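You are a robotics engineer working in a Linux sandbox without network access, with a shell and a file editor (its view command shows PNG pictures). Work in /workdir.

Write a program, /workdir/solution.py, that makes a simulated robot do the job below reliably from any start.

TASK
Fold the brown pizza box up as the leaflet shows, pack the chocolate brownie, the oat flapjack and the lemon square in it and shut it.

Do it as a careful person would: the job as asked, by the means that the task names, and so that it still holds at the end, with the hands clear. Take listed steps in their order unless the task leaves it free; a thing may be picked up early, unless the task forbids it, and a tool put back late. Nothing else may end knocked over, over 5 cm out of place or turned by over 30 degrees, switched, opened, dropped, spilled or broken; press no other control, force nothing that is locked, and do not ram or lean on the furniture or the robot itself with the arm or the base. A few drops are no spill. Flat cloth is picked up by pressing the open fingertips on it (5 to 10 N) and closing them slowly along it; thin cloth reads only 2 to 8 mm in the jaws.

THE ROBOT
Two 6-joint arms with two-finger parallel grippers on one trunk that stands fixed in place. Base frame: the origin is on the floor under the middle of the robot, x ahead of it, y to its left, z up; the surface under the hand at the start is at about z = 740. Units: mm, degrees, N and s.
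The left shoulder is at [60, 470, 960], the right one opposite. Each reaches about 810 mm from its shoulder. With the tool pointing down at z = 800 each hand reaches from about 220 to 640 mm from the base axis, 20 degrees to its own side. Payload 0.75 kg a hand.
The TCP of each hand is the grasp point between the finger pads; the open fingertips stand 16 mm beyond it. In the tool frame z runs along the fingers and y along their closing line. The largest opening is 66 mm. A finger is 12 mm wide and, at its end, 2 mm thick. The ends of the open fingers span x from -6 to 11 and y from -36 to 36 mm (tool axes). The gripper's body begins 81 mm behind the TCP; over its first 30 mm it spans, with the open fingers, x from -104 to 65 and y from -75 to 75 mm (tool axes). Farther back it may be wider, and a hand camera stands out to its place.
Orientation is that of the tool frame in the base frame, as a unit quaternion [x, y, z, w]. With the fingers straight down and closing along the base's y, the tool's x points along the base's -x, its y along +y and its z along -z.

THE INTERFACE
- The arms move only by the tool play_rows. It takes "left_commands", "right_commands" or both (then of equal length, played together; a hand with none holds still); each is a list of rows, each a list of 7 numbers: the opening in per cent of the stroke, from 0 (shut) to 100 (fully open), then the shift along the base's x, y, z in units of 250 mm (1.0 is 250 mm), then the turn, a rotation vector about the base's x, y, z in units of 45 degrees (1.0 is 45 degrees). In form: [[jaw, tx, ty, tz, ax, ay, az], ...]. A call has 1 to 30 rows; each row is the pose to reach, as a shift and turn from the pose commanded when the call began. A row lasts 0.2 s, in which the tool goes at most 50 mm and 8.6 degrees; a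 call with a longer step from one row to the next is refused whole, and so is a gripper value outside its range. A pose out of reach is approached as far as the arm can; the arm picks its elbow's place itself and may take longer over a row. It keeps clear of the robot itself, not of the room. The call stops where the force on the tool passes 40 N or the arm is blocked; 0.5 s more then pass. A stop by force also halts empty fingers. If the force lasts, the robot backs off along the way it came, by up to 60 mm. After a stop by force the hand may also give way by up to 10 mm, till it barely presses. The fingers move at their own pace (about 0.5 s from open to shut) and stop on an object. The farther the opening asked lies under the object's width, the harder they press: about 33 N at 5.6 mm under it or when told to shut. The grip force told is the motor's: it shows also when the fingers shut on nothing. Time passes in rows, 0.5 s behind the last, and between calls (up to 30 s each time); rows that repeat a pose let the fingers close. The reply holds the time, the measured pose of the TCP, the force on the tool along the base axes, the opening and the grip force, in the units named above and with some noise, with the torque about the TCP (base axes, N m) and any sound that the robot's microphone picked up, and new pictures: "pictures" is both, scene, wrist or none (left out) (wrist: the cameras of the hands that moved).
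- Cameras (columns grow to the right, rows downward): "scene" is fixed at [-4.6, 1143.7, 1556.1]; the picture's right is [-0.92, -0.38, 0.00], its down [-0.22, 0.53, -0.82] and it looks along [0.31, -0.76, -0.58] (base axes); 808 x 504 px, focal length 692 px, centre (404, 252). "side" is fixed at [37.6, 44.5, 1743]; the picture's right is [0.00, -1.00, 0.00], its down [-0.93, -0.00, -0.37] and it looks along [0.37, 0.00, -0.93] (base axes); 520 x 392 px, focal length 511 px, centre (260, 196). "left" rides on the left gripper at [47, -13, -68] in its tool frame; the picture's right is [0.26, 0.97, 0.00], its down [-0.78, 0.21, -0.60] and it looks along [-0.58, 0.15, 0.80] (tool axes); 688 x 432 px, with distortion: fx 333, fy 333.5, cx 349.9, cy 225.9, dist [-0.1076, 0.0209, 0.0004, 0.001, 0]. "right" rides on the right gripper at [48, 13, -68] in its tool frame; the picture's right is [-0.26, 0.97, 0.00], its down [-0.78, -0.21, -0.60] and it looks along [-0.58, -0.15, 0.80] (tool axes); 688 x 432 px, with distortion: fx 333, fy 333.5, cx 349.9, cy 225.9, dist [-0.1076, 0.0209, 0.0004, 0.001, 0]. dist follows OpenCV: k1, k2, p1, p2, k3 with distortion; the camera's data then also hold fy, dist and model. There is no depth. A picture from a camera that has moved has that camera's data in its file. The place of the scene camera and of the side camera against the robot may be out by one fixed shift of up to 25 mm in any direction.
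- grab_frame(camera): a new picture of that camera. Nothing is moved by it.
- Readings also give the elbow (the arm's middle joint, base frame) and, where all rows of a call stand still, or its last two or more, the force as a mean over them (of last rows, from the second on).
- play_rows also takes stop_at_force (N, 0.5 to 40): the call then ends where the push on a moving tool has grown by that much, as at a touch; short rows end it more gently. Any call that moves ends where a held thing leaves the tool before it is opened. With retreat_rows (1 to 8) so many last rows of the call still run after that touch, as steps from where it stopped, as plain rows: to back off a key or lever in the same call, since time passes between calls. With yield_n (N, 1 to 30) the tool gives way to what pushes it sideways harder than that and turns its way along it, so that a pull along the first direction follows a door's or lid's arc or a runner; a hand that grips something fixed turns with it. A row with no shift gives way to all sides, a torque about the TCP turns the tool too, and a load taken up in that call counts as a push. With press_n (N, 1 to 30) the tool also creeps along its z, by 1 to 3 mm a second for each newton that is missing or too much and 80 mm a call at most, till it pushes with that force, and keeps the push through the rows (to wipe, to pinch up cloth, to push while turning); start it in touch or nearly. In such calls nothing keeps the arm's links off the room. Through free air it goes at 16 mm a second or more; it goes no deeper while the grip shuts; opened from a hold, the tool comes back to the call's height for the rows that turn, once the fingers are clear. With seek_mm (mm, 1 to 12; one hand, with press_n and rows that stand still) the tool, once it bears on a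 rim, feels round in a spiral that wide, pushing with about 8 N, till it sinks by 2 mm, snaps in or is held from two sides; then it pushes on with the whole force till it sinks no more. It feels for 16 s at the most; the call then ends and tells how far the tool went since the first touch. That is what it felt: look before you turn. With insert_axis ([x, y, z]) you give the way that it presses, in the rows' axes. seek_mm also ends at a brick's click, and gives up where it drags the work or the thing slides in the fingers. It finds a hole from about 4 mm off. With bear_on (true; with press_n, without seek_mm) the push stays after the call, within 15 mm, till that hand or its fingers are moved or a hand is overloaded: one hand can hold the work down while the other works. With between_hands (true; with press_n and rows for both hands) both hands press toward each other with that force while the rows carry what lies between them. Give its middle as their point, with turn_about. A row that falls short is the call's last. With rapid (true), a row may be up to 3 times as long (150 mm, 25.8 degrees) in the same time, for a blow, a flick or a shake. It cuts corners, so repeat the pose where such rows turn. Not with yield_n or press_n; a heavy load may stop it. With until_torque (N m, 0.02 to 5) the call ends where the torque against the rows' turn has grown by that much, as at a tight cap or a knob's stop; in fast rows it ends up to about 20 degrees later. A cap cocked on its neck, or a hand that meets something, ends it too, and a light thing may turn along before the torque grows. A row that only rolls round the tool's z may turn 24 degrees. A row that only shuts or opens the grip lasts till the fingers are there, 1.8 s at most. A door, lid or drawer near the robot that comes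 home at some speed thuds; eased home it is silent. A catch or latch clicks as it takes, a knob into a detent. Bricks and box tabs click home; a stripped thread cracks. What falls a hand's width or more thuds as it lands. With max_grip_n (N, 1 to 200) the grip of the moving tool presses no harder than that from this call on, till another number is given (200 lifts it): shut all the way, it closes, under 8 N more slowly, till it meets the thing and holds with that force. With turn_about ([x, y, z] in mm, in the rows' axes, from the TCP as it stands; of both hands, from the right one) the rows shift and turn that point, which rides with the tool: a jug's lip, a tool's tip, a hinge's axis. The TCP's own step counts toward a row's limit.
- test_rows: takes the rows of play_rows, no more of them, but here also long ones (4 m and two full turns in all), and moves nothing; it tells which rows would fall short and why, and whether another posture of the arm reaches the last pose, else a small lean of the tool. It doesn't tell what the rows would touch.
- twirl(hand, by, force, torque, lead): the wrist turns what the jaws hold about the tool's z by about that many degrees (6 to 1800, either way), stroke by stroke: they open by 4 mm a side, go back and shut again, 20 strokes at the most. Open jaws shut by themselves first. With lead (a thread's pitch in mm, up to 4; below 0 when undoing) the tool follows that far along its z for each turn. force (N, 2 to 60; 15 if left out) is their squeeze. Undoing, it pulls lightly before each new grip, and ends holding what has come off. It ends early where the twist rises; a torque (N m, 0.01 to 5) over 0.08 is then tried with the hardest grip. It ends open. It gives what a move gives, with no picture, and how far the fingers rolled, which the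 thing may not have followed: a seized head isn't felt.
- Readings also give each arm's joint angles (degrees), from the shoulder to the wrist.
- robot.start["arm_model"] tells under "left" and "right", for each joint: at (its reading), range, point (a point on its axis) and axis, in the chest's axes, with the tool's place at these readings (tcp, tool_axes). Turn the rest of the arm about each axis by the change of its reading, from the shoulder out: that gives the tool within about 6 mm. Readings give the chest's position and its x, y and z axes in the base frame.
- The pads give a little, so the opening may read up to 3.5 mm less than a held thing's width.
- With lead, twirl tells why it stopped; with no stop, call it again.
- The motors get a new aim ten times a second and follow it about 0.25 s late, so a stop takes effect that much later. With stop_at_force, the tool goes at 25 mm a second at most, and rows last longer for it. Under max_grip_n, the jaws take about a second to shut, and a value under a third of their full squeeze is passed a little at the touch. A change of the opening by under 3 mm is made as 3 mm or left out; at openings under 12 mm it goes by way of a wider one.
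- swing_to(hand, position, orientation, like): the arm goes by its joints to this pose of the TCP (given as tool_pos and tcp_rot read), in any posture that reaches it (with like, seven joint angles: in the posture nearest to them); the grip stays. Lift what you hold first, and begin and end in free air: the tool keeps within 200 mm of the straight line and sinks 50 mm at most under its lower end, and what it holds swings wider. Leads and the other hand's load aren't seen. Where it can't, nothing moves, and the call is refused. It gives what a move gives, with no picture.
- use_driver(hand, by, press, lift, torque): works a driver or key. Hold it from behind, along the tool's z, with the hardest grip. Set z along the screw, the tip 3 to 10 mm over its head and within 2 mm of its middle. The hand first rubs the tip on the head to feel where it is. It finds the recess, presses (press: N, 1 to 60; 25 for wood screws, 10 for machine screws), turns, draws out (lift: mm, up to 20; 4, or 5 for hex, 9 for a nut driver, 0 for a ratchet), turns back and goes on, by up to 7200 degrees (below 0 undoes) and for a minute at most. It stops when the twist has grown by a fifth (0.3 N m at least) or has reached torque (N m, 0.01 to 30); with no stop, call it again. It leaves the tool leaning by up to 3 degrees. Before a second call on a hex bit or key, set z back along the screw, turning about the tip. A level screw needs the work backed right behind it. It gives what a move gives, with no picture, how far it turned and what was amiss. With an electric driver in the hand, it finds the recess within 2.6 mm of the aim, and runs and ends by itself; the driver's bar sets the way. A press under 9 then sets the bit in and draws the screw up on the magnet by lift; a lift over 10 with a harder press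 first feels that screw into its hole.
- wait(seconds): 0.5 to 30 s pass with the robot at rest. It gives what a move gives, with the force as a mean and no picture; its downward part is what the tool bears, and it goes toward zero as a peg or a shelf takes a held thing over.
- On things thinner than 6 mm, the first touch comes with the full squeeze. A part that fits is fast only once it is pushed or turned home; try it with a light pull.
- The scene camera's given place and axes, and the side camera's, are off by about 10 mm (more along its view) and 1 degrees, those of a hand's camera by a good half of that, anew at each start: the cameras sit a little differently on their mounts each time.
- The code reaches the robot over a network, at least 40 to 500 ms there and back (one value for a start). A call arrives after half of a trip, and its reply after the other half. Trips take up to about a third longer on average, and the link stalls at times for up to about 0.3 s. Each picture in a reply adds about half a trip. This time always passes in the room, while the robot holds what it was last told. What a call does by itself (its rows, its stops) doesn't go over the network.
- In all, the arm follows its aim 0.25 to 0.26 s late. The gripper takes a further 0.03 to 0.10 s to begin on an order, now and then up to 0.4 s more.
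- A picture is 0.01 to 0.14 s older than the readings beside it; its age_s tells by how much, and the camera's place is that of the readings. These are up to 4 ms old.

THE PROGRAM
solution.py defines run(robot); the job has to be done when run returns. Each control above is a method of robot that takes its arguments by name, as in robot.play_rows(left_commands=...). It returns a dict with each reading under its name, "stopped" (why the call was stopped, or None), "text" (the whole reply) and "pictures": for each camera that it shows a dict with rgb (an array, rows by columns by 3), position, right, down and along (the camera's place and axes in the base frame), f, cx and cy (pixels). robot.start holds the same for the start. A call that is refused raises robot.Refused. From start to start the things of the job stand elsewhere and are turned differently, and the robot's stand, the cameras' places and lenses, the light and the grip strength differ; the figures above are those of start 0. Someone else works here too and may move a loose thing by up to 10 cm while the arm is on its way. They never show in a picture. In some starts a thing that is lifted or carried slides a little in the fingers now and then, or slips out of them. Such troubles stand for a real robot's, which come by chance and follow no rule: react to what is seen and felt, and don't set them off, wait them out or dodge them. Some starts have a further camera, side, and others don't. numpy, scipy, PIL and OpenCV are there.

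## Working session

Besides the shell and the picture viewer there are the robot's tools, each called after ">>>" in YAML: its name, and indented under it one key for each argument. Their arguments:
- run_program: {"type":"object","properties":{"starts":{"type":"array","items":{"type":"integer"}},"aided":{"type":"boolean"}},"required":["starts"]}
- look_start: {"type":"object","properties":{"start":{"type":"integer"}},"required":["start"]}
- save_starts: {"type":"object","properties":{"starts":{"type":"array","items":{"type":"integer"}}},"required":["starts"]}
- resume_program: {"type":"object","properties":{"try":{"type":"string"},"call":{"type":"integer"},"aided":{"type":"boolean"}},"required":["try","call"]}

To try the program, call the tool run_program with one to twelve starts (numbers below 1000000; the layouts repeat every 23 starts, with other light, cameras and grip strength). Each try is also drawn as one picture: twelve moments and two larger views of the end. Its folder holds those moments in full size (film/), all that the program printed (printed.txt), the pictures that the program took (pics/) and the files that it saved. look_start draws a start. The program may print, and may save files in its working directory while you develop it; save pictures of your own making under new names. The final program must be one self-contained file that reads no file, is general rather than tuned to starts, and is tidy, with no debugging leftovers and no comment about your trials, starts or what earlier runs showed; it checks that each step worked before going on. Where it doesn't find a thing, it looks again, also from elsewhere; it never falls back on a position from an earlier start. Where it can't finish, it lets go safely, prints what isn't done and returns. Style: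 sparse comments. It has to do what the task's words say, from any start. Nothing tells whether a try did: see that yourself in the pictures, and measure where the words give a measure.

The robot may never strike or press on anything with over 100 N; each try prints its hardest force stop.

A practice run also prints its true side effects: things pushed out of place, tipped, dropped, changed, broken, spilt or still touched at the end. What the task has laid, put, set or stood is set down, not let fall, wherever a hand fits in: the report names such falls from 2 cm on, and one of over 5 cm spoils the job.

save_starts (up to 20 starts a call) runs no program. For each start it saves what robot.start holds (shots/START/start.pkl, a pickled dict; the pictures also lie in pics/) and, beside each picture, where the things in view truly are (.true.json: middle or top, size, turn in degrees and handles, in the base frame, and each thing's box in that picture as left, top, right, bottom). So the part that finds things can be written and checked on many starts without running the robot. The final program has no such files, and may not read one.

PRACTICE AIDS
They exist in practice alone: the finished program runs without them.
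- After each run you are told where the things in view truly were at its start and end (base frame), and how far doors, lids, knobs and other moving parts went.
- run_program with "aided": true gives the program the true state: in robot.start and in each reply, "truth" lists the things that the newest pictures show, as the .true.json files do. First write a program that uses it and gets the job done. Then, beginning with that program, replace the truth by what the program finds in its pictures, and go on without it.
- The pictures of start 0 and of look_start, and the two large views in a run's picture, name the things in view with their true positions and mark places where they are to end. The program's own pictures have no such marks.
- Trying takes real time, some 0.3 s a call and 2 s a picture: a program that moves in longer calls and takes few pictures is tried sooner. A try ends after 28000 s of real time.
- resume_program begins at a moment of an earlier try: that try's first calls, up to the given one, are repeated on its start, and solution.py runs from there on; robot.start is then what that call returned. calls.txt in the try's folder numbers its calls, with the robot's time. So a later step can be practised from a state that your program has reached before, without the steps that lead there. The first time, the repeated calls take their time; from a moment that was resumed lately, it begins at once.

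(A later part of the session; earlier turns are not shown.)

```bash
cd /workdir; ls; wc -l src/*.py; cat mk.py; cat exp/b.py
```

```text
__pycache__
d.sh
dev
exp
mk.py
pics
runs
shots
solution.py
src
src_bak11
src_bak12
start0
tmp
  348 src/act.py
  135 src/box.py
  172 src/cake.py
  317 src/core.py
  110 src/dbg.py
  556 src/job.py
  255 src/see.py
 1893 total
import sys,pickle,py_compile,glob
# mk.py EXP [RUN STAGE]
s=''.join(open(f'/workdir/src/{f}.py').read() for f in('core','box','see','act','cake','job'))
if sys.argv[1]!='final':
    s+=open('/workdir/src/dbg.py').read()
    s+=f'STAGE={(sys.argv+[0,0])[3]!r}\n'
    if len(sys.argv)>2:
        import zlib,base64,pickletools
        s+='import zlib,base64\nBLOB=[]\n'
        for run in sys.argv[2].split(','):
            f=sorted(glob.glob(f'/workdir/runs/{run}/state_{sys.argv[3]}.pkl') or glob.glob(f'/workdir/runs/{run}*/state_{sys.argv[3]}.pkl'),key=len)[0]; blob=open(f,'rb').read()
            s+=f'BLOB.append(zlib.decompress(base64.b64decode({base64.b64encode(zlib.compress(blob))!r})))\n'
            print(f,'call',[a for o,a,p in pickletools.genops(blob) if o.name.startswith('BININT')][0])
    s+=open(f'/workdir/exp/{sys.argv[1]}.py').read()
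open('/workdir/solution.py','w').write(s); py_compile.compile('/workdir/solution.py',doraise=True)
STEPS='survey sides ears front_wall wall_top double_wall lid_edges back_wall pack shut'.split()
VERBOSE[0]=0; UNTIL=None
@guard
def run(j):
    for s in STEPS[STEPS.index(STAGE)+1 if STAGE in STEPS else 0:UNTIL]: j.persist(getattr(j,s)); mark(j,s)
```

```bash
cd /workdir; cat src/core.py
```

```text
import re
from collections import namedtuple
from contextlib import suppress
from functools import cache
from itertools import combinations, product

import numpy as np
import cv2
from scipy.optimize import least_squares, minimize
from scipy.spatial.transform import Rotation as Rot

X, Y, Z = np.eye(3)
ORIGIN = np.zeros(3)
TABLE = 740.0
JOINTS = [0, 1, 3, 4, 5, 6]
STIFF = np.array([1.2, 4.6, 6.0, 1.2, 2.0, 0.5])


class Trouble(Exception):
    pass


class OutOfReach(Trouble):
    pass


def vec(*a):
    return np.array(a, float)


def unit(v):
    return np.asarray(v, float) / np.linalg.norm(v)


def spin(w):
    return cv2.Rodrigues(np.radians(np.asarray(w, float)))[0]


def turn(axis, deg):
    return spin(unit(axis) * deg)


def rotvec(R):
    return Rot.from_matrix(R).as_rotvec(degrees=True)


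def frame(z, y):
    z = unit(z)
    y = unit(y - z * (y @ z))
    return np.c_[np.cross(y, z), y, z]


class Arm:
    def __init__(self, rig, name):
        self.rig, self.name = rig, name
        start = rig.robot.start
        m = start['arm_model'][name]
        chest = vec(0, 0, round(start['chest position'][2], -1))
        self.q0 = np.array(m['at'])[JOINTS]
        self.range = np.array(m['range'])[JOINTS]
        self.points = np.array(m['point'])[JOINTS] + chest
        self.axes = np.array([unit(a) for a in np.array(m['axis'])[JOINTS]])
        self.p0 = np.array(m['tcp']) + chest
        self.R0 = Rot.from_matrix(np.array(m['tool_axes']).T).as_matrix()
        R = Rot.from_quat(start[name + '_tcp_rot']).as_matrix()
        eye, axes = camera_pose(start['pictures'][name])
        self.mount = (eye - start[name + '_tool_pos']) @ R, R.T @ axes
        self.error, self.gains = np.zeros(15), np.ones(3)
        self.jaw, self.laden, self.adrift = 66.0, False, True
        self.slip = np.zeros(6)
        self.push = np.zeros(3)
        self.cmd = self.q = None

    @property
    def offset(self):
        return self.error[:6]

    @property
    def shift(self):
        return self.error[6:9]

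    def camera(self, q, error):
        """The camera's true pose, given the errors of the joints, of the shoulder's place and of the camera's mount."""
        p, R, _, _ = self.chain(q + error[:6])
        return p + error[6:9] + R @ (self.mount[0] + error[9:12]), R @ spin(error[12:]) @ self.mount[1]

    def chain(self, q):
        R, t = np.eye(3), np.zeros(3)
        P, A = np.zeros((6, 3)), np.zeros((6, 3))
        for i in range(6):
            P[i], A[i] = R @ self.points[i] + t, R @ self.axes[i]
            Q = spin(A[i] * (q[i] - self.q0[i]))
            R, t = Q @ R, Q @ (t - P[i]) + P[i]
        return R @ self.p0 + t, R @ self.R0, P, A

    def solve(self, p, R, q):
        q = np.array(q, float)
        for _ in range(30):
            p1, R1, P, A = self.chain(q)
            e = np.r_[p - p1, 3.5 * rotvec(R @ R1.T)]
            if np.abs(e).max() < 0.02:
                break
            J = np.r_[np.cross(A, p1 - P).T * np.pi / 180, 3.5 * A.T]
            d = J.T @ np.linalg.solve(J @ J.T + 0.002 * np.eye(6), e)
            q = np.clip(q + d * min(1, 25 / np.abs(d).max()), *self.range.T)
        return q, np.linalg.norm(e)

    def read(self, reply=None):
        r = reply or self.rig.last
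        R = Rot.from_quat(r[self.name + '_tcp_rot']).as_matrix()
        q = np.array(r[self.name + '_joint angles'])[JOINTS]
        return self.solve(np.array(r[self.name + '_tool_pos']), R, q)[0]

    def pose(self):
        p, R, _, _ = self.chain(self.read() + self.offset)
        return p + self.shift, R

    def at(self, point):
        p, R = self.pose()
        return p + R @ point

    def width(self):
        return self.rig.last[self.name + '_grip_width']

    def force(self):
        return np.array(self.rig.last[self.name + '_force'])

    def squeeze(self):
        return self.rig.last[self.name + '_grasp_force']

    def lead(self, q, slip, push):
        """How far the motors' aims must lie beyond the joints, against weight, friction and a push."""
        p, R, P, A = self.chain(q)
        mass = p - 110 * R[:, 2]
        sag = np.zeros(6)
        sag[1] = (np.cross(A[1], mass - P[1])[2] + np.cross(A[1], P[2] - P[1])[2]) / 800
        sag[2] = np.cross(A[2], mass - P[2])[2] / 600
        friction = vec(0.14, 0.05 + 0.75 * abs(sag[1]), 0.37, 0.2, 0.2, 0.17)
        return sag + friction * slip + self.strain(q, push)

    def strain(self, q, push):
        p, R, P, A = self.chain(q)
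        return np.cross(A, p + 16 * R[:, 2] - P) @ push / 1000 / STIFF

    def swing(self, p, R):
        """Makes this the commanded pose, which after a stop is known only roughly."""
        try:
            reply = self.rig.note(self.rig.robot.swing_to(hand=self.name, position=list(p), orientation=list(Rot.from_matrix(R).as_quat()),
                                                          like=list(self.rig.last[self.name + '_joint angles'])))
            self.cmd, self.adrift = (p, R), bool(reply['stopped'])
        except self.rig.robot.Refused:
            self.cmd, self.adrift = self.chain(self.read())[:2], True

    def sync(self):
        if self.adrift or np.linalg.norm(self.pose()[0] - self.aim()[0]) > 12:
            p, R, _, _ = self.chain(self.read())
            self.swing(p + 8 * Z, R)
            self.q, self.slip, self.push = self.read() + self.offset, np.zeros(6), np.zeros(3)

    def aim(self, point=ORIGIN):
        p, R, _, _ = self.chain(self.q)
        return p + self.shift + R @ point, R

    def spans(self, p, R, spare=0):
        return np.linalg.norm(p - self.shift - 200 * R[:, 2] - self.points[1]) < 603 - spare

    def posture(self, p, R):
        """The joints for a pose, with the elbow up and the wrist not flipped; None if there are none."""
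        if not self.spans(p, R):
            return None
        p = p - self.shift
        d = p - 200 * R[:, 2] - self.points[1]
        q = vec(self.axes[0, 2] * np.degrees(np.arctan2(d[1], d[0])), 20, 70, 0, 70, 0)
        S = self.chain(q)[1].T @ R
        q[5] = np.sign(self.axes[5] @ self.R0[:, 2]) * np.degrees(np.arctan2(S[1, 0] - S[0, 1], S[0, 0] + S[1, 1]))
        q, miss = self.solve(p, R, q)
        return q if miss < 0.5 and q[4] > 0 else None

    def ease(self, poses):
        """The least room, in degrees, that the joints have along these poses; below 0 if the arm can't follow."""
        q = self.posture(*poses[0][:2])
        if q is None:
            return -1
        room = 90
        for p, R, *_ in poses:
            q1, miss = self.solve(p - self.shift, R, q)
            if miss > 0.5 or not self.spans(p, R) or np.abs(q1 - q).max() > 70:
                return -1
            q = q1
            room = min(room, *(q - self.range[:, 0] - 3), *(self.range[:, 1] - q - 3), 2 * q[4] - 16)
        return room

    def go(self, p, R, point=ORIGIN, jaw=None, **options):
        """Goes by the joints, through free air."""
        self.sync()
        q = self.posture(p - R @ point, R)
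        if q is None:
            raise OutOfReach(f'the {self.name} hand cannot reach {p.round()}')
        n = int(np.abs((q - self.q) / (4, 4, 5, 7, 6, 7.5)).max()) + 2
        steps = [(self.q + (q - self.q) * t, ORIGIN, self.jaw if jaw is None else jaw) for t in np.arange(1, n + 1) / n]
        return self.follow(steps, **options)

    def move(self, *goals, speed=35.0, rate=7.0, point=ORIGIN, push=ORIGIN, jaw=None, rest=0, **options):
        """Takes a point of the tool along true poses (p, R[, push[, jaw]]); speed and rate count per row."""
        (p, R), f, q = self.aim(point), self.push, self.q
        jaw = self.jaw if jaw is None else jaw
        steps = []
        for goal in goals:
            p1, R1 = goal[0], R if goal[1] is None else goal[1]
            f1 = goal[2] if len(goal) > 2 else push
            j0, jaw = jaw, goal[3] if len(goal) > 3 else jaw
            w = rotvec(R1 @ R.T)
            n = int(np.ceil(max(1e-3, np.linalg.norm(p1 - p) / speed, np.linalg.norm(w) / rate, np.linalg.norm(f1 - f) / 3)))
            for t in np.arange(1, n + 1) / n:
                Rt = spin(w * t) @ R
                q, miss = self.solve(p + (p1 - p) * t - Rt @ point - self.shift, Rt, q)
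                if miss > 2:
                    raise OutOfReach(f'the {self.name} hand cannot reach {p1.round()}')
                steps.append((q, f + (f1 - f) * t, j0 + (jaw - j0) * t))
            p, R, f = p1, R1, f1
        return self.follow(steps + steps[-1:] * rest, **options)

    def follow(self, steps, **options):
        poses = []
        for q, push, jaw in steps:
            self.slip = np.clip(self.slip + (q - self.q + self.strain(q, push - self.push)) / 0.15, -1, 1)
            self.q, self.push = q, push
            poses.append((*self.chain(q - self.offset + self.lead(q, self.slip, self.push))[:2], jaw))
        return self.play(poses, **options)

    def play(self, poses, pictures='none', **options):
        p, R = self.cmd
        rows = []
        for p1, R1, jaw in poses:
            w = rotvec(R1 @ R.T)
            n = int(np.ceil(max(1e-3, np.linalg.norm(p1 - p) / 49, np.linalg.norm(w) / 8.4)))
            rows += [(p + (p1 - p) * k / n, spin(w * k / n) @ R, jaw) for k in range(1, n + 1)]
            p, R = p1, R1
        while rows:
            p, R = self.cmd
            part = rows[:30]
            commands = [[float(np.clip(j / 0.66, 0, 100)), *((a - p) / 250), *(rotvec(B @ R.T) / 45)] for a, B, j in part]
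            reply = self.rig.note(self.rig.robot.play_rows(
                **{self.name + '_commands': commands}, pictures=pictures if len(rows) <= 30 else 'none', **options))
            self.cmd, self.jaw, stop = part[-1][:2], part[-1][2], reply['stopped']
            if stop:
                self.adrift = True
                self.other().restore()
            if stop and 'left the tool' in stop and not self.laden:
                rows = rows[int(re.search(r'row (\d+)', stop)[1]) - 1:]
                self.swing(*rows[0][:2])
                return self.play(rows, pictures, **options)
            short = [v for k, v in reply.items() if 'out of reach' in k]
            if stop or short:
                self.cmd, self.q, self.push, self.adrift = self.chain(self.read())[:2], self.read() + self.offset, ORIGIN, True
                raise Trouble(f'the {self.name} hand was stopped: {stop or short[0]}')
            rows = rows[30:]
        return reply

    def facing(self, p, toward=0, aside=0, roll=0):
        """The tool at p, tipped toward its shoulder and aside; at no roll the camera is on the shoulder's side."""
        out = unit((p - self.points[1]) * (1, 1, 0))
        across = np.cross(Z, out)
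        return spin(aside * out - toward * across) @ frame(-Z, across) @ turn(Z, roll)

    def snap(self):
        self.sync()
        reply = self.grip(66, rows=1, pictures='wrist')
        return self.read(), reply['pictures'][self.name]

    def view(self, shot=None):
        q, picture = shot or self.snap()
        return View(picture, *self.camera(q, self.error), self.gains, self.name)

    def gaze(self, target, R, height):
        """Brings the camera to where the target shows between the fingers, or as near to there as the arm gets."""
        ray = R @ self.mount[1] @ vec(0, -0.25, 1)
        ideal = target + ray * height / min(ray[2], -0.6) - R @ self.mount[0]
        ideal[2] = max(ideal[2], TABLE + height - 90)
        home = vec(380, 0.55 * self.points[1][1], ideal[2])
        for t in np.arange(0, 1.01, 0.1):
            p = ideal + t * (home - ideal)
            p[0] = np.clip(p[0], 310, 570)
            if self.ease([(p, R)]) > 0:
                self.go(p, R, jaw=66)
                return True
        return False

    def park(self):
        p = vec(340, 0.8 * self.points[1][1], TABLE + 280)
        self.go(p, self.facing(p), jaw=66)

    def other(self):
        return self.rig.left if self is self.rig.right else self.rig.right

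    def restore(self):
        """A stop makes both hands' commanded poses the measured ones; this takes up the former one again."""
        aim, self.cmd, self.adrift = self.cmd, self.chain(self.read())[:2], True
        self.play([(*aim, self.jaw)])

    def grip(self, jaw, rows=2, **options):
        return self.play([(*self.cmd, jaw)] * rows, **options)


class Rig:
    def __init__(self, robot):
        self.robot, self.last, self.clicks = robot, robot.start, 0
        self.arms = self.left, self.right = Arm(self, 'left'), Arm(self, 'right')

    def note(self, reply):
        if 'left_tool_pos' in reply:
            self.last = reply
        self.clicks += sum(line.count('click') for line in reply['text'].splitlines() if line.startswith('heard'))
        return reply

    def wait(self, seconds):
        self.note(self.robot.wait(seconds=seconds))
```

```bash
cd /workdir; cat src/box.py src/act.py
```

```text
CARD = 3.0
SIDES = 'left side', 'right side'
WINGS = 'left wing', 'right wing'
EARS = 'left front ear', 'left back ear', 'right back ear', 'right front ear'


def blank():
    """Each panel's parent, a point of its crease, its outward direction and its outline, all as the blank lies flat."""
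    def both(half):
        return half + [(-x, y) for x, y in half[::-1]]

    parts = {
        'base': (None, (0, 0), (0, 0), both([(84, -89), (84, 89)])),
        'front': ('base', (0, -89), (0, -1), both([(84.3, -137), (84.3, -89)])),
        'top': ('front', (0, -137), (0, -1), both([(81, -144), (81, -137)])),
        'inner': ('top', (0, -144), (0, -1), both([(78, -190.8), (81, -144)])),
        'back': ('base', (0, 89), (0, 1), both([(84, 89), (84, 137)])),
        'lid': ('back', (0, 137), (0, 1), both([(80, 137), (80, 305)])),
        'flap': ('lid', (0, 305), (0, 1), both([(74.3, 305), (63, 344)])),
    }
    for name, s in (('left', -1), ('right', 1)):
        for part, parent, hinge, out, line in (
                (' side', 'base', (84, 0), (1, 0), [(84, -85.7), (132, -85.7), (132, 85.7), (84, 85.7)]),
                (' tab', 'inner', (46, -190.8), (0, -1), [(30, -193.7), (62, -193.7), (62, -190.8), (30, -190.8)]),
                (' front ear', name + ' side', (108, -85.7), (0, -1), [(87, -145.5), (120, -145.5), (130, -127.5), (130, -85.7), (87, -85.7)]),
                (' back ear', name + ' side', (108, 85.7), (0, 1), [(87, 85.7), (130, 85.7), (130, 119.5), (120.3, 140), (87, 140)]),
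                (' wing', 'lid', (80, 221), (1, 0), [(80, 141), (93, 147.4), (106.2, 160.8), (114.2, 175), (119.2, 185.5), (119.2, 282), (80, 297)])):
            parts[name + part] = parent, (s * hinge[0], hinge[1]), (s * out[0], out[1]), [(s * x, y) for x, y in line[::s]]
    return {name: Panel(*part) for name, part in parts.items()}


class Panel:
    def __init__(self, parent, hinge, out, outline):
        self.parent, self.hinge, self.out = parent, vec(*hinge, CARD / 2), vec(*out, 0)
        a = np.array([(*p, 0) for p in outline], float)
        b = np.roll(a, -1, 0)
        sides = np.array([unit(n) for n in np.cross(b - a, Z)])
        self.corners = np.r_[a, a + CARD * Z]
        self.normals, self.levels = np.r_[sides, [Z, -Z]], np.r_[(sides * a).sum(1), CARD, 0]
        # Points along the edges, each with the normals of the cut side and of the face that meet there.
        rim = [(p + t * (q - p) + CARD * Z * (face > 0), n, face * Z) for p, q, n in zip(a, b, sides) for face in (1, -1)
               for count in [int(np.linalg.norm(q - p) / 5)] for t in (np.arange(count) + 0.5) / max(count, 1)]
        self.rim, self.cut, self.face = np.transpose(rim, (1, 0, 2))


PANELS = blank()


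class Box:
    def __init__(self, x, y, yaw, angle=None):
        self.x, self.y, self.yaw = x, y, yaw
        self.angle = dict(angle or dict.fromkeys(PANELS, 0.0))

    @property
    def R(self):
        return turn(Z, self.yaw)

    @property
    def closure(self):
        """The lid's angle from the table; 180 is shut."""
        return self.angle['back'] + self.angle['lid']

    def __call__(self, *p):
        return vec(self.x, self.y, TABLE) + self.R @ vec(*p)

    def local(self, p):
        return (p - self(0, 0, 0)) @ self.R

    def bent(self, angles):
        return Box(self.x, self.y, self.yaw, {**self.angle, **angles})

    def moved(self, x, y, yaw):
        return Box(x, y, yaw, self.angle)

    def frames(self):
        out = {'base': (self.R, self(0, 0, 0))}
        for name, panel in PANELS.items():
            if panel.parent:
                R, t = out[panel.parent]
                Q = turn(np.cross(panel.out, Z), self.angle[name])
                out[name] = R @ Q, t + R @ (panel.hinge - Q @ panel.hinge)
        return out

    def on(self, name, p):
        """Where a point of a panel is, given as the blank lies flat."""
        R, t = self.frames()[name]
        return R @ p + t

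    def corners(self):
        return [PANELS[name].corners @ R.T + t for name, (R, t) in self.frames().items()]

    def footprint(self):
        """Points of the edges that are near the table, in the box's own axes."""
        points = np.concatenate([self.local(PANELS[name].rim[::3] @ R.T + t) for name, (R, t) in self.frames().items()])
        return points[points[:, 2] < 35]

    def cast(self, eye, points):
        """How far along the rays from the eye to the points each panel is met; 1 is at the point."""
        depths = []
        for name, (R, t) in self.frames().items():
            panel = PANELS[name]
            slope = (points - eye) @ R @ panel.normals.T
            reach = (panel.levels - panel.normals @ ((eye - t) @ R)) / np.where(abs(slope) < 1e-9, 1e-9, slope)
            enter, leave = np.where(slope <= -1e-9, reach, 0).max(1), np.where(slope > -1e-9, reach, 9).min(1)
            depths.append(np.where(enter < leave, enter, np.inf))
        return np.array(depths)

    def contour(self, eye):
        """The edges that show from the eye: points, outward normals, panels, widths of the cut side, and whether no card is behind."""
        found = []
        for i, (name, (R, t)) in enumerate(self.frames().items()):
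            panel = PANELS[name]
            ray = panel.rim - (eye - t) @ R
            a, b = (ray * panel.cut).sum(1)[:, None], (ray * panel.face).sum(1)[:, None]
            normal = (abs(b) * panel.cut + abs(a) * panel.face) / np.hypot(a, b)
            cut = CARD * (a < 0) * abs(a) / np.hypot(a, b)
            found.append(np.c_[panel.rim @ R.T + t, normal @ R.T, np.full(len(ray), i), cut][a[:, 0] * b[:, 0] < 0])
        found = np.concatenate(found)
        P, N, which, cut = found[:, :3], found[:, 3:6], found[:, 6].astype(int), found[:, 7]
        far = np.linalg.norm(P - eye, axis=1)
        own, near, wide = (self.cast(eye, P + d * N) for d in (-0.3, 1.0, 4.0))
        behind = (np.minimum(near, wide).min(0) - 1) * far
        keep = (own.argmin(0) == which) & (behind > 7)
        return (P - 0.3 * cut[:, None] * N)[keep], N[keep], which[keep], cut[keep], np.isinf(behind[keep])


def carried(name):
    """The numbers of the panels that turn with this one."""
    names = [name]
    for other, panel in PANELS.items():
        if panel.parent in names:
            names.append(other)
    return [list(PANELS).index(n) for n in names]


TIP = vec(3.5, 0, 16)


def tip(jaw, side, back=0.0):
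    return vec(3.5, side * (jaw / 2 + back), 16)


def cos(a):
    return np.cos(np.radians(a))


def sin(a):
    return np.sin(np.radians(a))


def either(arm, Q, *points):
    """Of the two ways round, the one that leaves the joints more room with the fingertips at these points."""
    return max((Q, Q @ turn(Z, 180)), key=lambda R: arm.ease([(p - R @ TIP, R) for p in points]))


def hold(arm, p, R, press=18, jaw=0):
    arm.go(p + 70 * Z - 20 * R[:, 2], R, point=TIP, jaw=jaw)
    arm.move((p + 10 * Z, None), point=TIP, speed=20)
    arm.move((p, None), (p, None, -press * Z), point=TIP, speed=5)


def unhold(arm, height=110):
    p = arm.at(TIP)
    arm.move((p, None), (p + 15 * Z, None), point=TIP, speed=5)
    arm.move((p + height * Z, None), point=TIP)


def sink(arm, p, point):
    """Presses harder and harder till this point of the tool is down at p."""
    for press in range(0, 15, 2):
        arm.move((p, None, -press * Z), point=point, speed=3, rest=1)
        if arm.at(point)[2] < p[2] + 1:
            break


class Crease:
    """A hand at work on a panel whose parent lies flat: the inner fingertip stands on the parent, the outer one moves the panel."""

    def __init__(self, arm, box, name):
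        self.arm, self.box, self.name, self.panel = arm, box, name, PANELS[name]
        self.length = max((PANELS[list(PANELS)[i]].corners - self.panel.hinge).dot(self.panel.out).max() for i in carried(name)[:2])
        ranked = []
        for self.along in (10, 30, -10) if 'wing' in name else (0, 20, -20):
            for self.lean in (0, -8, 8):
                for self.side in (1, -1):
                    room = self.ease()
                    ranked.append((min(room, 24) - abs(self.lean) / 2 - 50 * (room < 0), room, self.along, self.lean, self.side))
            if max(ranked)[0] >= 20:
                break
        _, self.room, self.along, self.lean, self.side = max(ranked)

    def ease(self):
        poses = [(self.spot(d) - self.tilt(a) @ self.heel(w), self.tilt(a)) for d, a, w in ((12, -3, 66), (12, 20, 60), (12, 31, 40), (0, 44, 3), (42, 38, 22))]
        return self.arm.ease(poses)

    def suits(self, box):
        self.box = box
        return self.ease() > 0

    @property
    def inward(self):
        return -self.box.R @ self.panel.out

    def spot(self, d):
        out = self.panel.out
        return self.box(*(self.panel.hinge + self.along * abs(np.cross(out, Z)) - out * (d + 2) + CARD / 2 * Z))

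    def tilt(self, a):
        return turn(np.cross(Z, self.inward), a) @ turn(self.inward, self.lean) @ frame(-Z, self.side * self.inward)

    def heel(self, jaw):
        """The inner fingertip's lowest corner."""
        return tip(jaw, self.side, 2) - 5.6 * np.sign(round(self.tilt(0)[2, 0], 2)) * X

    def foot(self):
        return vec(*self.arm.at(self.heel(self.arm.width()))[:2], TABLE + CARD)

    def firm(self):
        """Friction in the joints takes from a press when the arm draws in, and adds to it when it reaches out."""
        return 17 - 3 * np.tanh(4 * self.inward @ unit(self.spot(0) - self.arm.points[1]))

    def hover(self):
        self.arm.go(self.spot(12) + 115 * Z, self.tilt(0), point=self.heel(66), jaw=66)

    def touch(self, p):
        """Presses the inner fingertip down on p; returns what has to be added to a press for it to come true."""
        self.arm.move((p, None), (p, None, -12 * Z), point=self.heel(66), speed=5)
        return 0.8 * np.clip(20 - self.arm.force()[2], -8, 6)

    def land(self, d):
        """Sets the inner fingertip on the card, d from the crease, and the outer one on the table; returns tilt and added press."""
        arm, heel, p, a = self.arm, self.heel(66), self.spot(d), -CARD / 1.15
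        arm.move((p + 10 * Z, self.tilt(a)), point=heel, speed=18, jaw=66)
        extra = self.touch(p)
        gap = arm.at(heel)[2] - arm.at(heel * (1, -1, 1))[2] - CARD
        if abs(gap) > 0.25:
            a += np.clip(gap, -3, 3) / 1.2
            arm.move((p, self.tilt(a)), point=heel, push=-(12 + extra) * Z)
        return a, extra

    def rock(self, p, path, **options):
        """With the inner fingertip staying on p, goes through (tilt, jaw, press)."""
        return self.arm.move(*[(p - self.tilt(a) @ self.heel(w), self.tilt(a), -f * Z, w) for a, w, f in path], **options)

    def roll(self, tilts, press, creep=0):
        """Rocks over the inner fingertip while the jaws keep their grip; creep is how far that fingertip slides meanwhile."""
        p, w = self.foot(), self.arm.width()
        self.arm.move(*[(p - creep * a / 40 * self.inward - self.tilt(a) @ self.heel(w - 5 * (a / 40) ** 2), self.tilt(a)) for a in tilts], push=-press * Z)

    def stroke(self, angle, grip, rate, most):
        """Pinches the panel's edge and takes it up some way; tells whether it is 'upright' in the jaws, was 'raised' or has 'slipped'."""
        arm = self.arm
        a, extra = self.land(min(18, 60.5 - self.length * cos(angle)))
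        press = extra + (self.firm() if angle < 12 else 14)
        if angle < 4:
            arm.move((arm.aim()[0] + 4 * self.inward, None), push=-(12 + extra) * Z, jaw=0, max_grip_n=8, rest=2)
            a, press = a + 1.2, press + 3
            self.roll([a], 12 + extra)
            arm.move((arm.aim()[0], None), push=-press * Z)
            if grip > 14:
                more = 0.9 * (grip - 14)
                arm.move((arm.aim()[0], None), push=-(press + np.clip(29 - arm.force()[2], 0, more)) * Z)
                press = min(press + more, 31)
        else:
            arm.move((arm.aim()[0] + 4 * self.inward, None), push=-press * Z, jaw=0, max_grip_n=10.5, rest=2)
        arm.grip(0, rows=4 if angle > 26 else 1, max_grip_n=grip)
        if arm.width() < 30 and angle > 10:
            return 'upright'
        if arm.width() > 30:
            self.roll(np.arange(a + rate, most, rate), press, 5 * (angle > 16))
            a = most - 2
        w, p = arm.width(), self.foot()
        self.rock(p, [(a * (1 - t), w + (66 - w) * t, press * min(0.5, 1 - t)) for t in (0.2, 0.4, 0.6, 0.8, 1)], jaw=w)
        arm.move((p + 10 * Z, None), (p + 55 * Z, None), (self.spot(12) + 115 * Z, None), point=self.heel(66), speed=20)
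        return 'raised' if w > 30 else 'slipped'

    def bend(self, tilt):
        """Clamps the upright panel and lays it over."""
        arm, p = self.arm, self.foot()
        arm.move((p, self.tilt(0)), point=self.heel(3), push=-7 * Z, max_grip_n=200, rest=1)
        arm.move((p, self.tilt(tilt)), point=self.heel(3), rate=4, push=-7 * Z)
        arm.move((p, self.tilt(0)), point=self.heel(3), rate=5, push=-4 * Z)
        arm.move((p - 12 * self.inward + 6 * Z, None, ORIGIN, 50), point=TIP, speed=12)
        self.leave()

    def sweep(self, jaw, dwell, d=42):
        """With the inner fingertip standing d from the crease, the outer one takes the raised panel over toward it."""
        arm, p = self.arm, self.spot(d)
        arm.move((self.spot(12) + 45 * Z, self.tilt(4)), (self.spot(12) + 10 * Z, None), point=self.heel(66), speed=18, jaw=66, max_grip_n=200)
        arm.move((p + 10 * Z, None), point=self.heel(66), speed=15)
        press = self.firm() + self.touch(p)
        path = [(t, min(66, d * cos(t) + self.length * cos(a - t) + 2), press) for a in (68, 76, 84, 92) for t in [a - 55]]
        path += [(38, w, press) for w in np.linspace(path[-1][1], 22, 12)]
        path += [(38 - 10 * t, 22 + (jaw - 22) * t, press) for t in (0.25, 0.5, 0.75, 1) if jaw < 22]
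        self.rock(p, path, rest=1)
        arm.rig.wait(dwell)
        self.rock(p, [(38, w, f) for w, f in zip(np.linspace(22, 66, 8), np.linspace(press, 4, 8))] + [(10, 66, 0)])
        self.leave()

    def leave(self):
        self.arm.move((self.arm.aim()[0] + 108 * Z, self.tilt(0)), speed=20)


def withdraw(arm):
    """Takes the hand up out of whatever it was at."""
    p, R = arm.pose()
    if p[2] < TABLE + 200:
        jaw = max(arm.jaw, arm.width() + 12) if arm.width() > 1.5 else arm.jaw
        for lift in (ORIGIN, 20 * (Z - R[:, 2]), 20 * (Z - R[:, 2]) + max(0, TABLE + 160 - p[2]) * Z):
            with suppress(Trouble):
                arm.move((p + lift, R), speed=12, jaw=min(jaw, 66), rest=1)
    arm.park()


def ear_pose(box, name, angle, side, wall=92):
    sx, sy = np.sign(PANELS[name].hinge[:2])
    R = frame(-Z, box.bent({PANELS[name].parent: 90, name: angle}).frames()[name][0] @ Z * side)
    p = box.bent({PANELS[name].parent: wall, name: angle}).on(name, vec(sx * 119, sy * 124, CARD / 2))
    return vec(*p[:2], TABLE + 30) - R @ TIP, R


def ear_way(arm, box, name):
    """The room that the joints have in folding an ear, and the way round that gives it."""
    def room(side):
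        poses = [ear_pose(box, name, angle, side) for angle in (-15, 50, 100, 156)]
        return min(arm.ease(poses), arm.ease([(p + 60 * Z, R) for p, R in poses[:3]]))

    return max((room(side), side) for side in (1, -1))


def fold_ear(arm, box, name, dwell):
    """Twists an ear in with the jaws; a push would bend the side wall instead."""
    start, side = box.angle[name], ear_way(arm, box, name)[1]
    p, R = ear_pose(box, name, start, side, box.angle[PANELS[name].parent])
    arm.go(p + 60 * Z, R, jaw=36)
    arm.move((p, R), speed=15)
    arm.move((*ear_pose(box, name, start, side), ORIGIN, 0), speed=4, max_grip_n=200, rest=2)
    arm.move(*[ear_pose(box, name, angle, side) for angle in np.linspace(start, 156, 24)[1:]], rest=1)
    arm.rig.wait(dwell)
    p, R = ear_pose(box, name, 90, side, 86)
    arm.move(*[ear_pose(box, name, angle, side) for angle in np.linspace(150, 96, 9)], (p, R), (p, R, ORIGIN, 26), (p, R), (p + 60 * Z, R), speed=15)


def pinch_way(arm, box, x):
    p = box(x, -85, 17)
    R = either(arm, box.R @ frame(-Z, Y), p, p + 75 * Z)
    return arm.ease([(p + h * Z - R @ TIP, R) for h in (-14, 75)]), p, R


def pinch_wall(arm, box, x, grip):
    """Squeezes the doubled front wall and strokes it downward, which draws the tabs into their slots."""
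    _, p, R = pinch_way(arm, box, x)
    arm.go(p + 75 * Z, R, point=TIP, jaw=34)
    arm.move((p, None), point=TIP, speed=12)
    arm.grip(0, rows=5, max_grip_n=grip)
    arm.move((p - 4 * Z, None, -16 * Z), point=TIP, speed=2, rest=1)
    arm.move((p - 14 * Z, None, -18 * Z), point=TIP, speed=2, rest=2)
    arm.move((p - 10 * Z, None, -4 * Z), (p - 10 * Z, None, ORIGIN, 34), (p + 75 * Z, None), point=TIP, speed=15)


def front_pose(box, u, z, lean, jaw=0, push=0, press=0, side=0):
    """The hand at the front wall, with its lower fingertip u inside the wall's crease."""
    R = box.R @ turn(X, lean) @ turn(Y, -side) @ frame(-Z, Y)
    return box(0, u - 89, z) - R @ tip(jaw, -1), R, box.R @ vec(0, push, -press), jaw


def wedge_lean(z):
    """With the fingertips low, the hand stands steeper so that its body clears the cakes."""
    return np.interp(z, (4, 28), (39, 48))


def under_front(box, angle, force=0.0, reach=40):
    """The fingertips under the inner wall, reach mm from the wall top's crease, with the front wall at this angle."""
    shape = box.bent({'front': angle})
    _, y, z = box.local(shape.on('inner', vec(0, -137 - reach, 0)))
    _, push, lift = force * box.R.T @ shape.frames()['inner'][0] @ Z
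    return front_pose(box, y + 89, max(z, 4), wedge_lean(z), 0, push, -lift)


def raising(box):
    """Poses that wedge the fingertips under the inner wall's lifted edge and push the front wall upright."""
    _, y, z = box.local(box.bent({'front': 0}).on('inner', vec(0, -190.8, 0)))
    way = [front_pose(box, y + 89 + u, h, wedge_lean(h), 0, push) for u, h, push in ((-30, 60, 0), (-12, 4, 0), (0.55 * z, 4, 1))]
    return way + [under_front(box, angle, 3, max(40, 46 - angle / 5)) for angle in range(4, 101, 8)]


def top_pose(box, side, front, lean, back=0.0):
    """The fingertips on both faces of the wall top, at its crease with the front wall."""
    R = box.R @ turn(X, lean) @ frame(-Z, side * Y)
    return box.bent({'front': front}).on('front', vec(0, -136.5, CARD / 2)) - R @ (TIP + back * Z), R


def top_way(arm, box):
    return max((arm.ease([top_pose(box, side, 55, lean, back) for lean, back in ((14, 80), (14, 0), (-15, 0), (-43, 0))]), side) for side in (1, -1))


def fold_top(arm, box, dwell):
    """Creases the wall top; the jaws cover the crease next to it, which would give way first."""
    start, side = box.angle['front'], top_way(arm, box)[1]
    arm.go(*top_pose(box, side, start, 14, 80), jaw=36)
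    arm.move(top_pose(box, side, start, 14), speed=15)
    arm.move((*top_pose(box, side, start, 14), ORIGIN, 0), speed=4, max_grip_n=200, rest=3)
    arm.move(*[(*top_pose(box, side, start + (38 - start) * t, 14 - 57 * t), -7 * min(1, 2 * t) * Z) for t in np.linspace(0, 1, 14)], rest=1)
    arm.rig.wait(dwell)
    arm.move(*[top_pose(box, side, 46, lean) for lean in np.linspace(-38, -6, 6)])
    arm.move((*top_pose(box, side, 46, -6), ORIGIN, 36), rest=2)
    arm.move(top_pose(box, side, 46, -6, 80), speed=15)


# The lower finger bears the front wall while the upper one takes the inner wall over: share of the sideways lean, u, z, lean, jaw, push, press.
ROLL = [(0, -66, 28, 45, 44, 0, 0), (0, -36, 24, 45, 44, 1, 0), (0, -23, 33, 45, 44, 3, -1), (0, -14, 37, 45, 44, 3, -1), (0, -10, 38, 45, 44, 2, 0),
        (0, -10, 38, 30, 43, 1, 3), (0.4, -10, 38, 16, 40, 0, 6), (0.8, -9, 36, 5, 37, 0, 8), (1, -5, 28, 0, 31, 0, 6), (1, -2.5, 21, -1, 20, 0, 4),
        (1, -2, 19, -1, 14, 0, 2), (1, -5, 10, -1, 23, 0, 0), (1, 3.5, 9, -1, 0, 0, 0), (1, 3.5, 5, -1, 0, 0, 14), (1, -12, 8, -1, 32, 0, 0)]


def rolling(box, side):
    return [front_pose(box, *row, side=side * share) for share, *row in ROLL]


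def wing_pose(box, angle, along, side, rise=0.0):
    """The hand on the left wing, with the back wall and the lid in line at this angle."""
    R, t = box.bent({'back': angle, 'lid': 0}).frames()['lid']
    Q = R @ turn(Y, 7) @ turn(X, -47) @ frame(-Z, side * X)
    return R @ vec(-78.5, along, 14) + t + rise * Z - Q @ TIP, Q


def wing_way(arm, box):
    return max((min(arm.ease([wing_pose(box, angle, along, side) for angle in (0, 25, 50, 76)]), 10), along, side) for along in (245, 205) for side in (1, -1))


def lift_lid(arm, box):
    """Creases the back wall by the lid's wing; a push from below would bend the lid's own crease."""
    way, start = wing_way(arm, box)[1:], box.angle['back']
    arm.go(*wing_pose(box, start, *way, 70), jaw=28)
    arm.move(wing_pose(box, start, *way), speed=15)
    arm.grip(0, rows=4, max_grip_n=15)
    arm.move(*[wing_pose(box, angle, *way) for angle in np.linspace(start, 76, 16)], rest=1)
    arm.rig.wait(20)
    arm.move(*[wing_pose(box, angle, *way) for angle in np.linspace(76, 30, 10)])
    arm.grip(28, rows=3)
    p, R = arm.aim()
    arm.move((p - 60 * R[:, 2], R), speed=15)


def lid_pose(box, angle, side, gap=0.0):
    """Where shut fingers stand to bear the lid from behind at this angle from the table."""
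    lean = np.interp(angle, (100, 180), (42, 15))
    R = box.R @ turn(X, -lean) @ frame(-Z, side * X)
    shape, up, away = box.bent({'back': min(angle, 90), 'lid': max(angle - 90, 0)}), -R[:, 2], box.R @ vec(0, cos(lean), -sin(lean))
    if angle < 90 - lean:
        p = shape.on('lid', vec(0, 306.5, 0)) - 25 * up + (6 + gap) * away
    else:
        p = shape.on('lid', vec(0, np.interp(angle, (48, 80, 100, 150), (281.5, 215, 215, 298)), -gap - 6 * abs(sin(angle + lean))))
    return p - R @ TIP, R


def lid_way(arm, box):
    return max((arm.ease([lid_pose(box, angle, side) for angle in (40, 60, 90, 120, 152)]), side) for side in (1, -1))


def push_lid(arm, box, end):
    """Gets behind the lid and takes it up to this angle from the table; returns the way round that the hand is."""
    side, start = lid_way(arm, box)[1], box.angle['back'] + min(box.angle['lid'], 5)
    p, R = lid_pose(box, start, side, 25)
    arm.go(p - 50 * R[:, 2] + 90 * Z, R, jaw=0)
    arm.move((p - 50 * R[:, 2], R), (p, R), speed=20, max_grip_n=200)
    arm.move(*[lid_pose(box, angle, side) for angle in np.arange(start, start + 12, 1.5)], speed=6)
    arm.move(*[lid_pose(box, angle, side) for angle in np.linspace(start + 12, end, int(end - start) // 4)], rest=1)
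    return side


def flap_spot(box, lid, flap, gap=0.0):
    return box.bent({'back': 90, 'lid': lid, 'flap': flap}).on('flap', vec(0, 334, -gap))


def tucking(box, lean=44):
    return box.R @ turn(X, lean) @ frame(-Z, Y)


def backstop(box):
    return box(0, 93.5, 1), box.R @ turn(X, -17) @ frame(-Z, Y)
```

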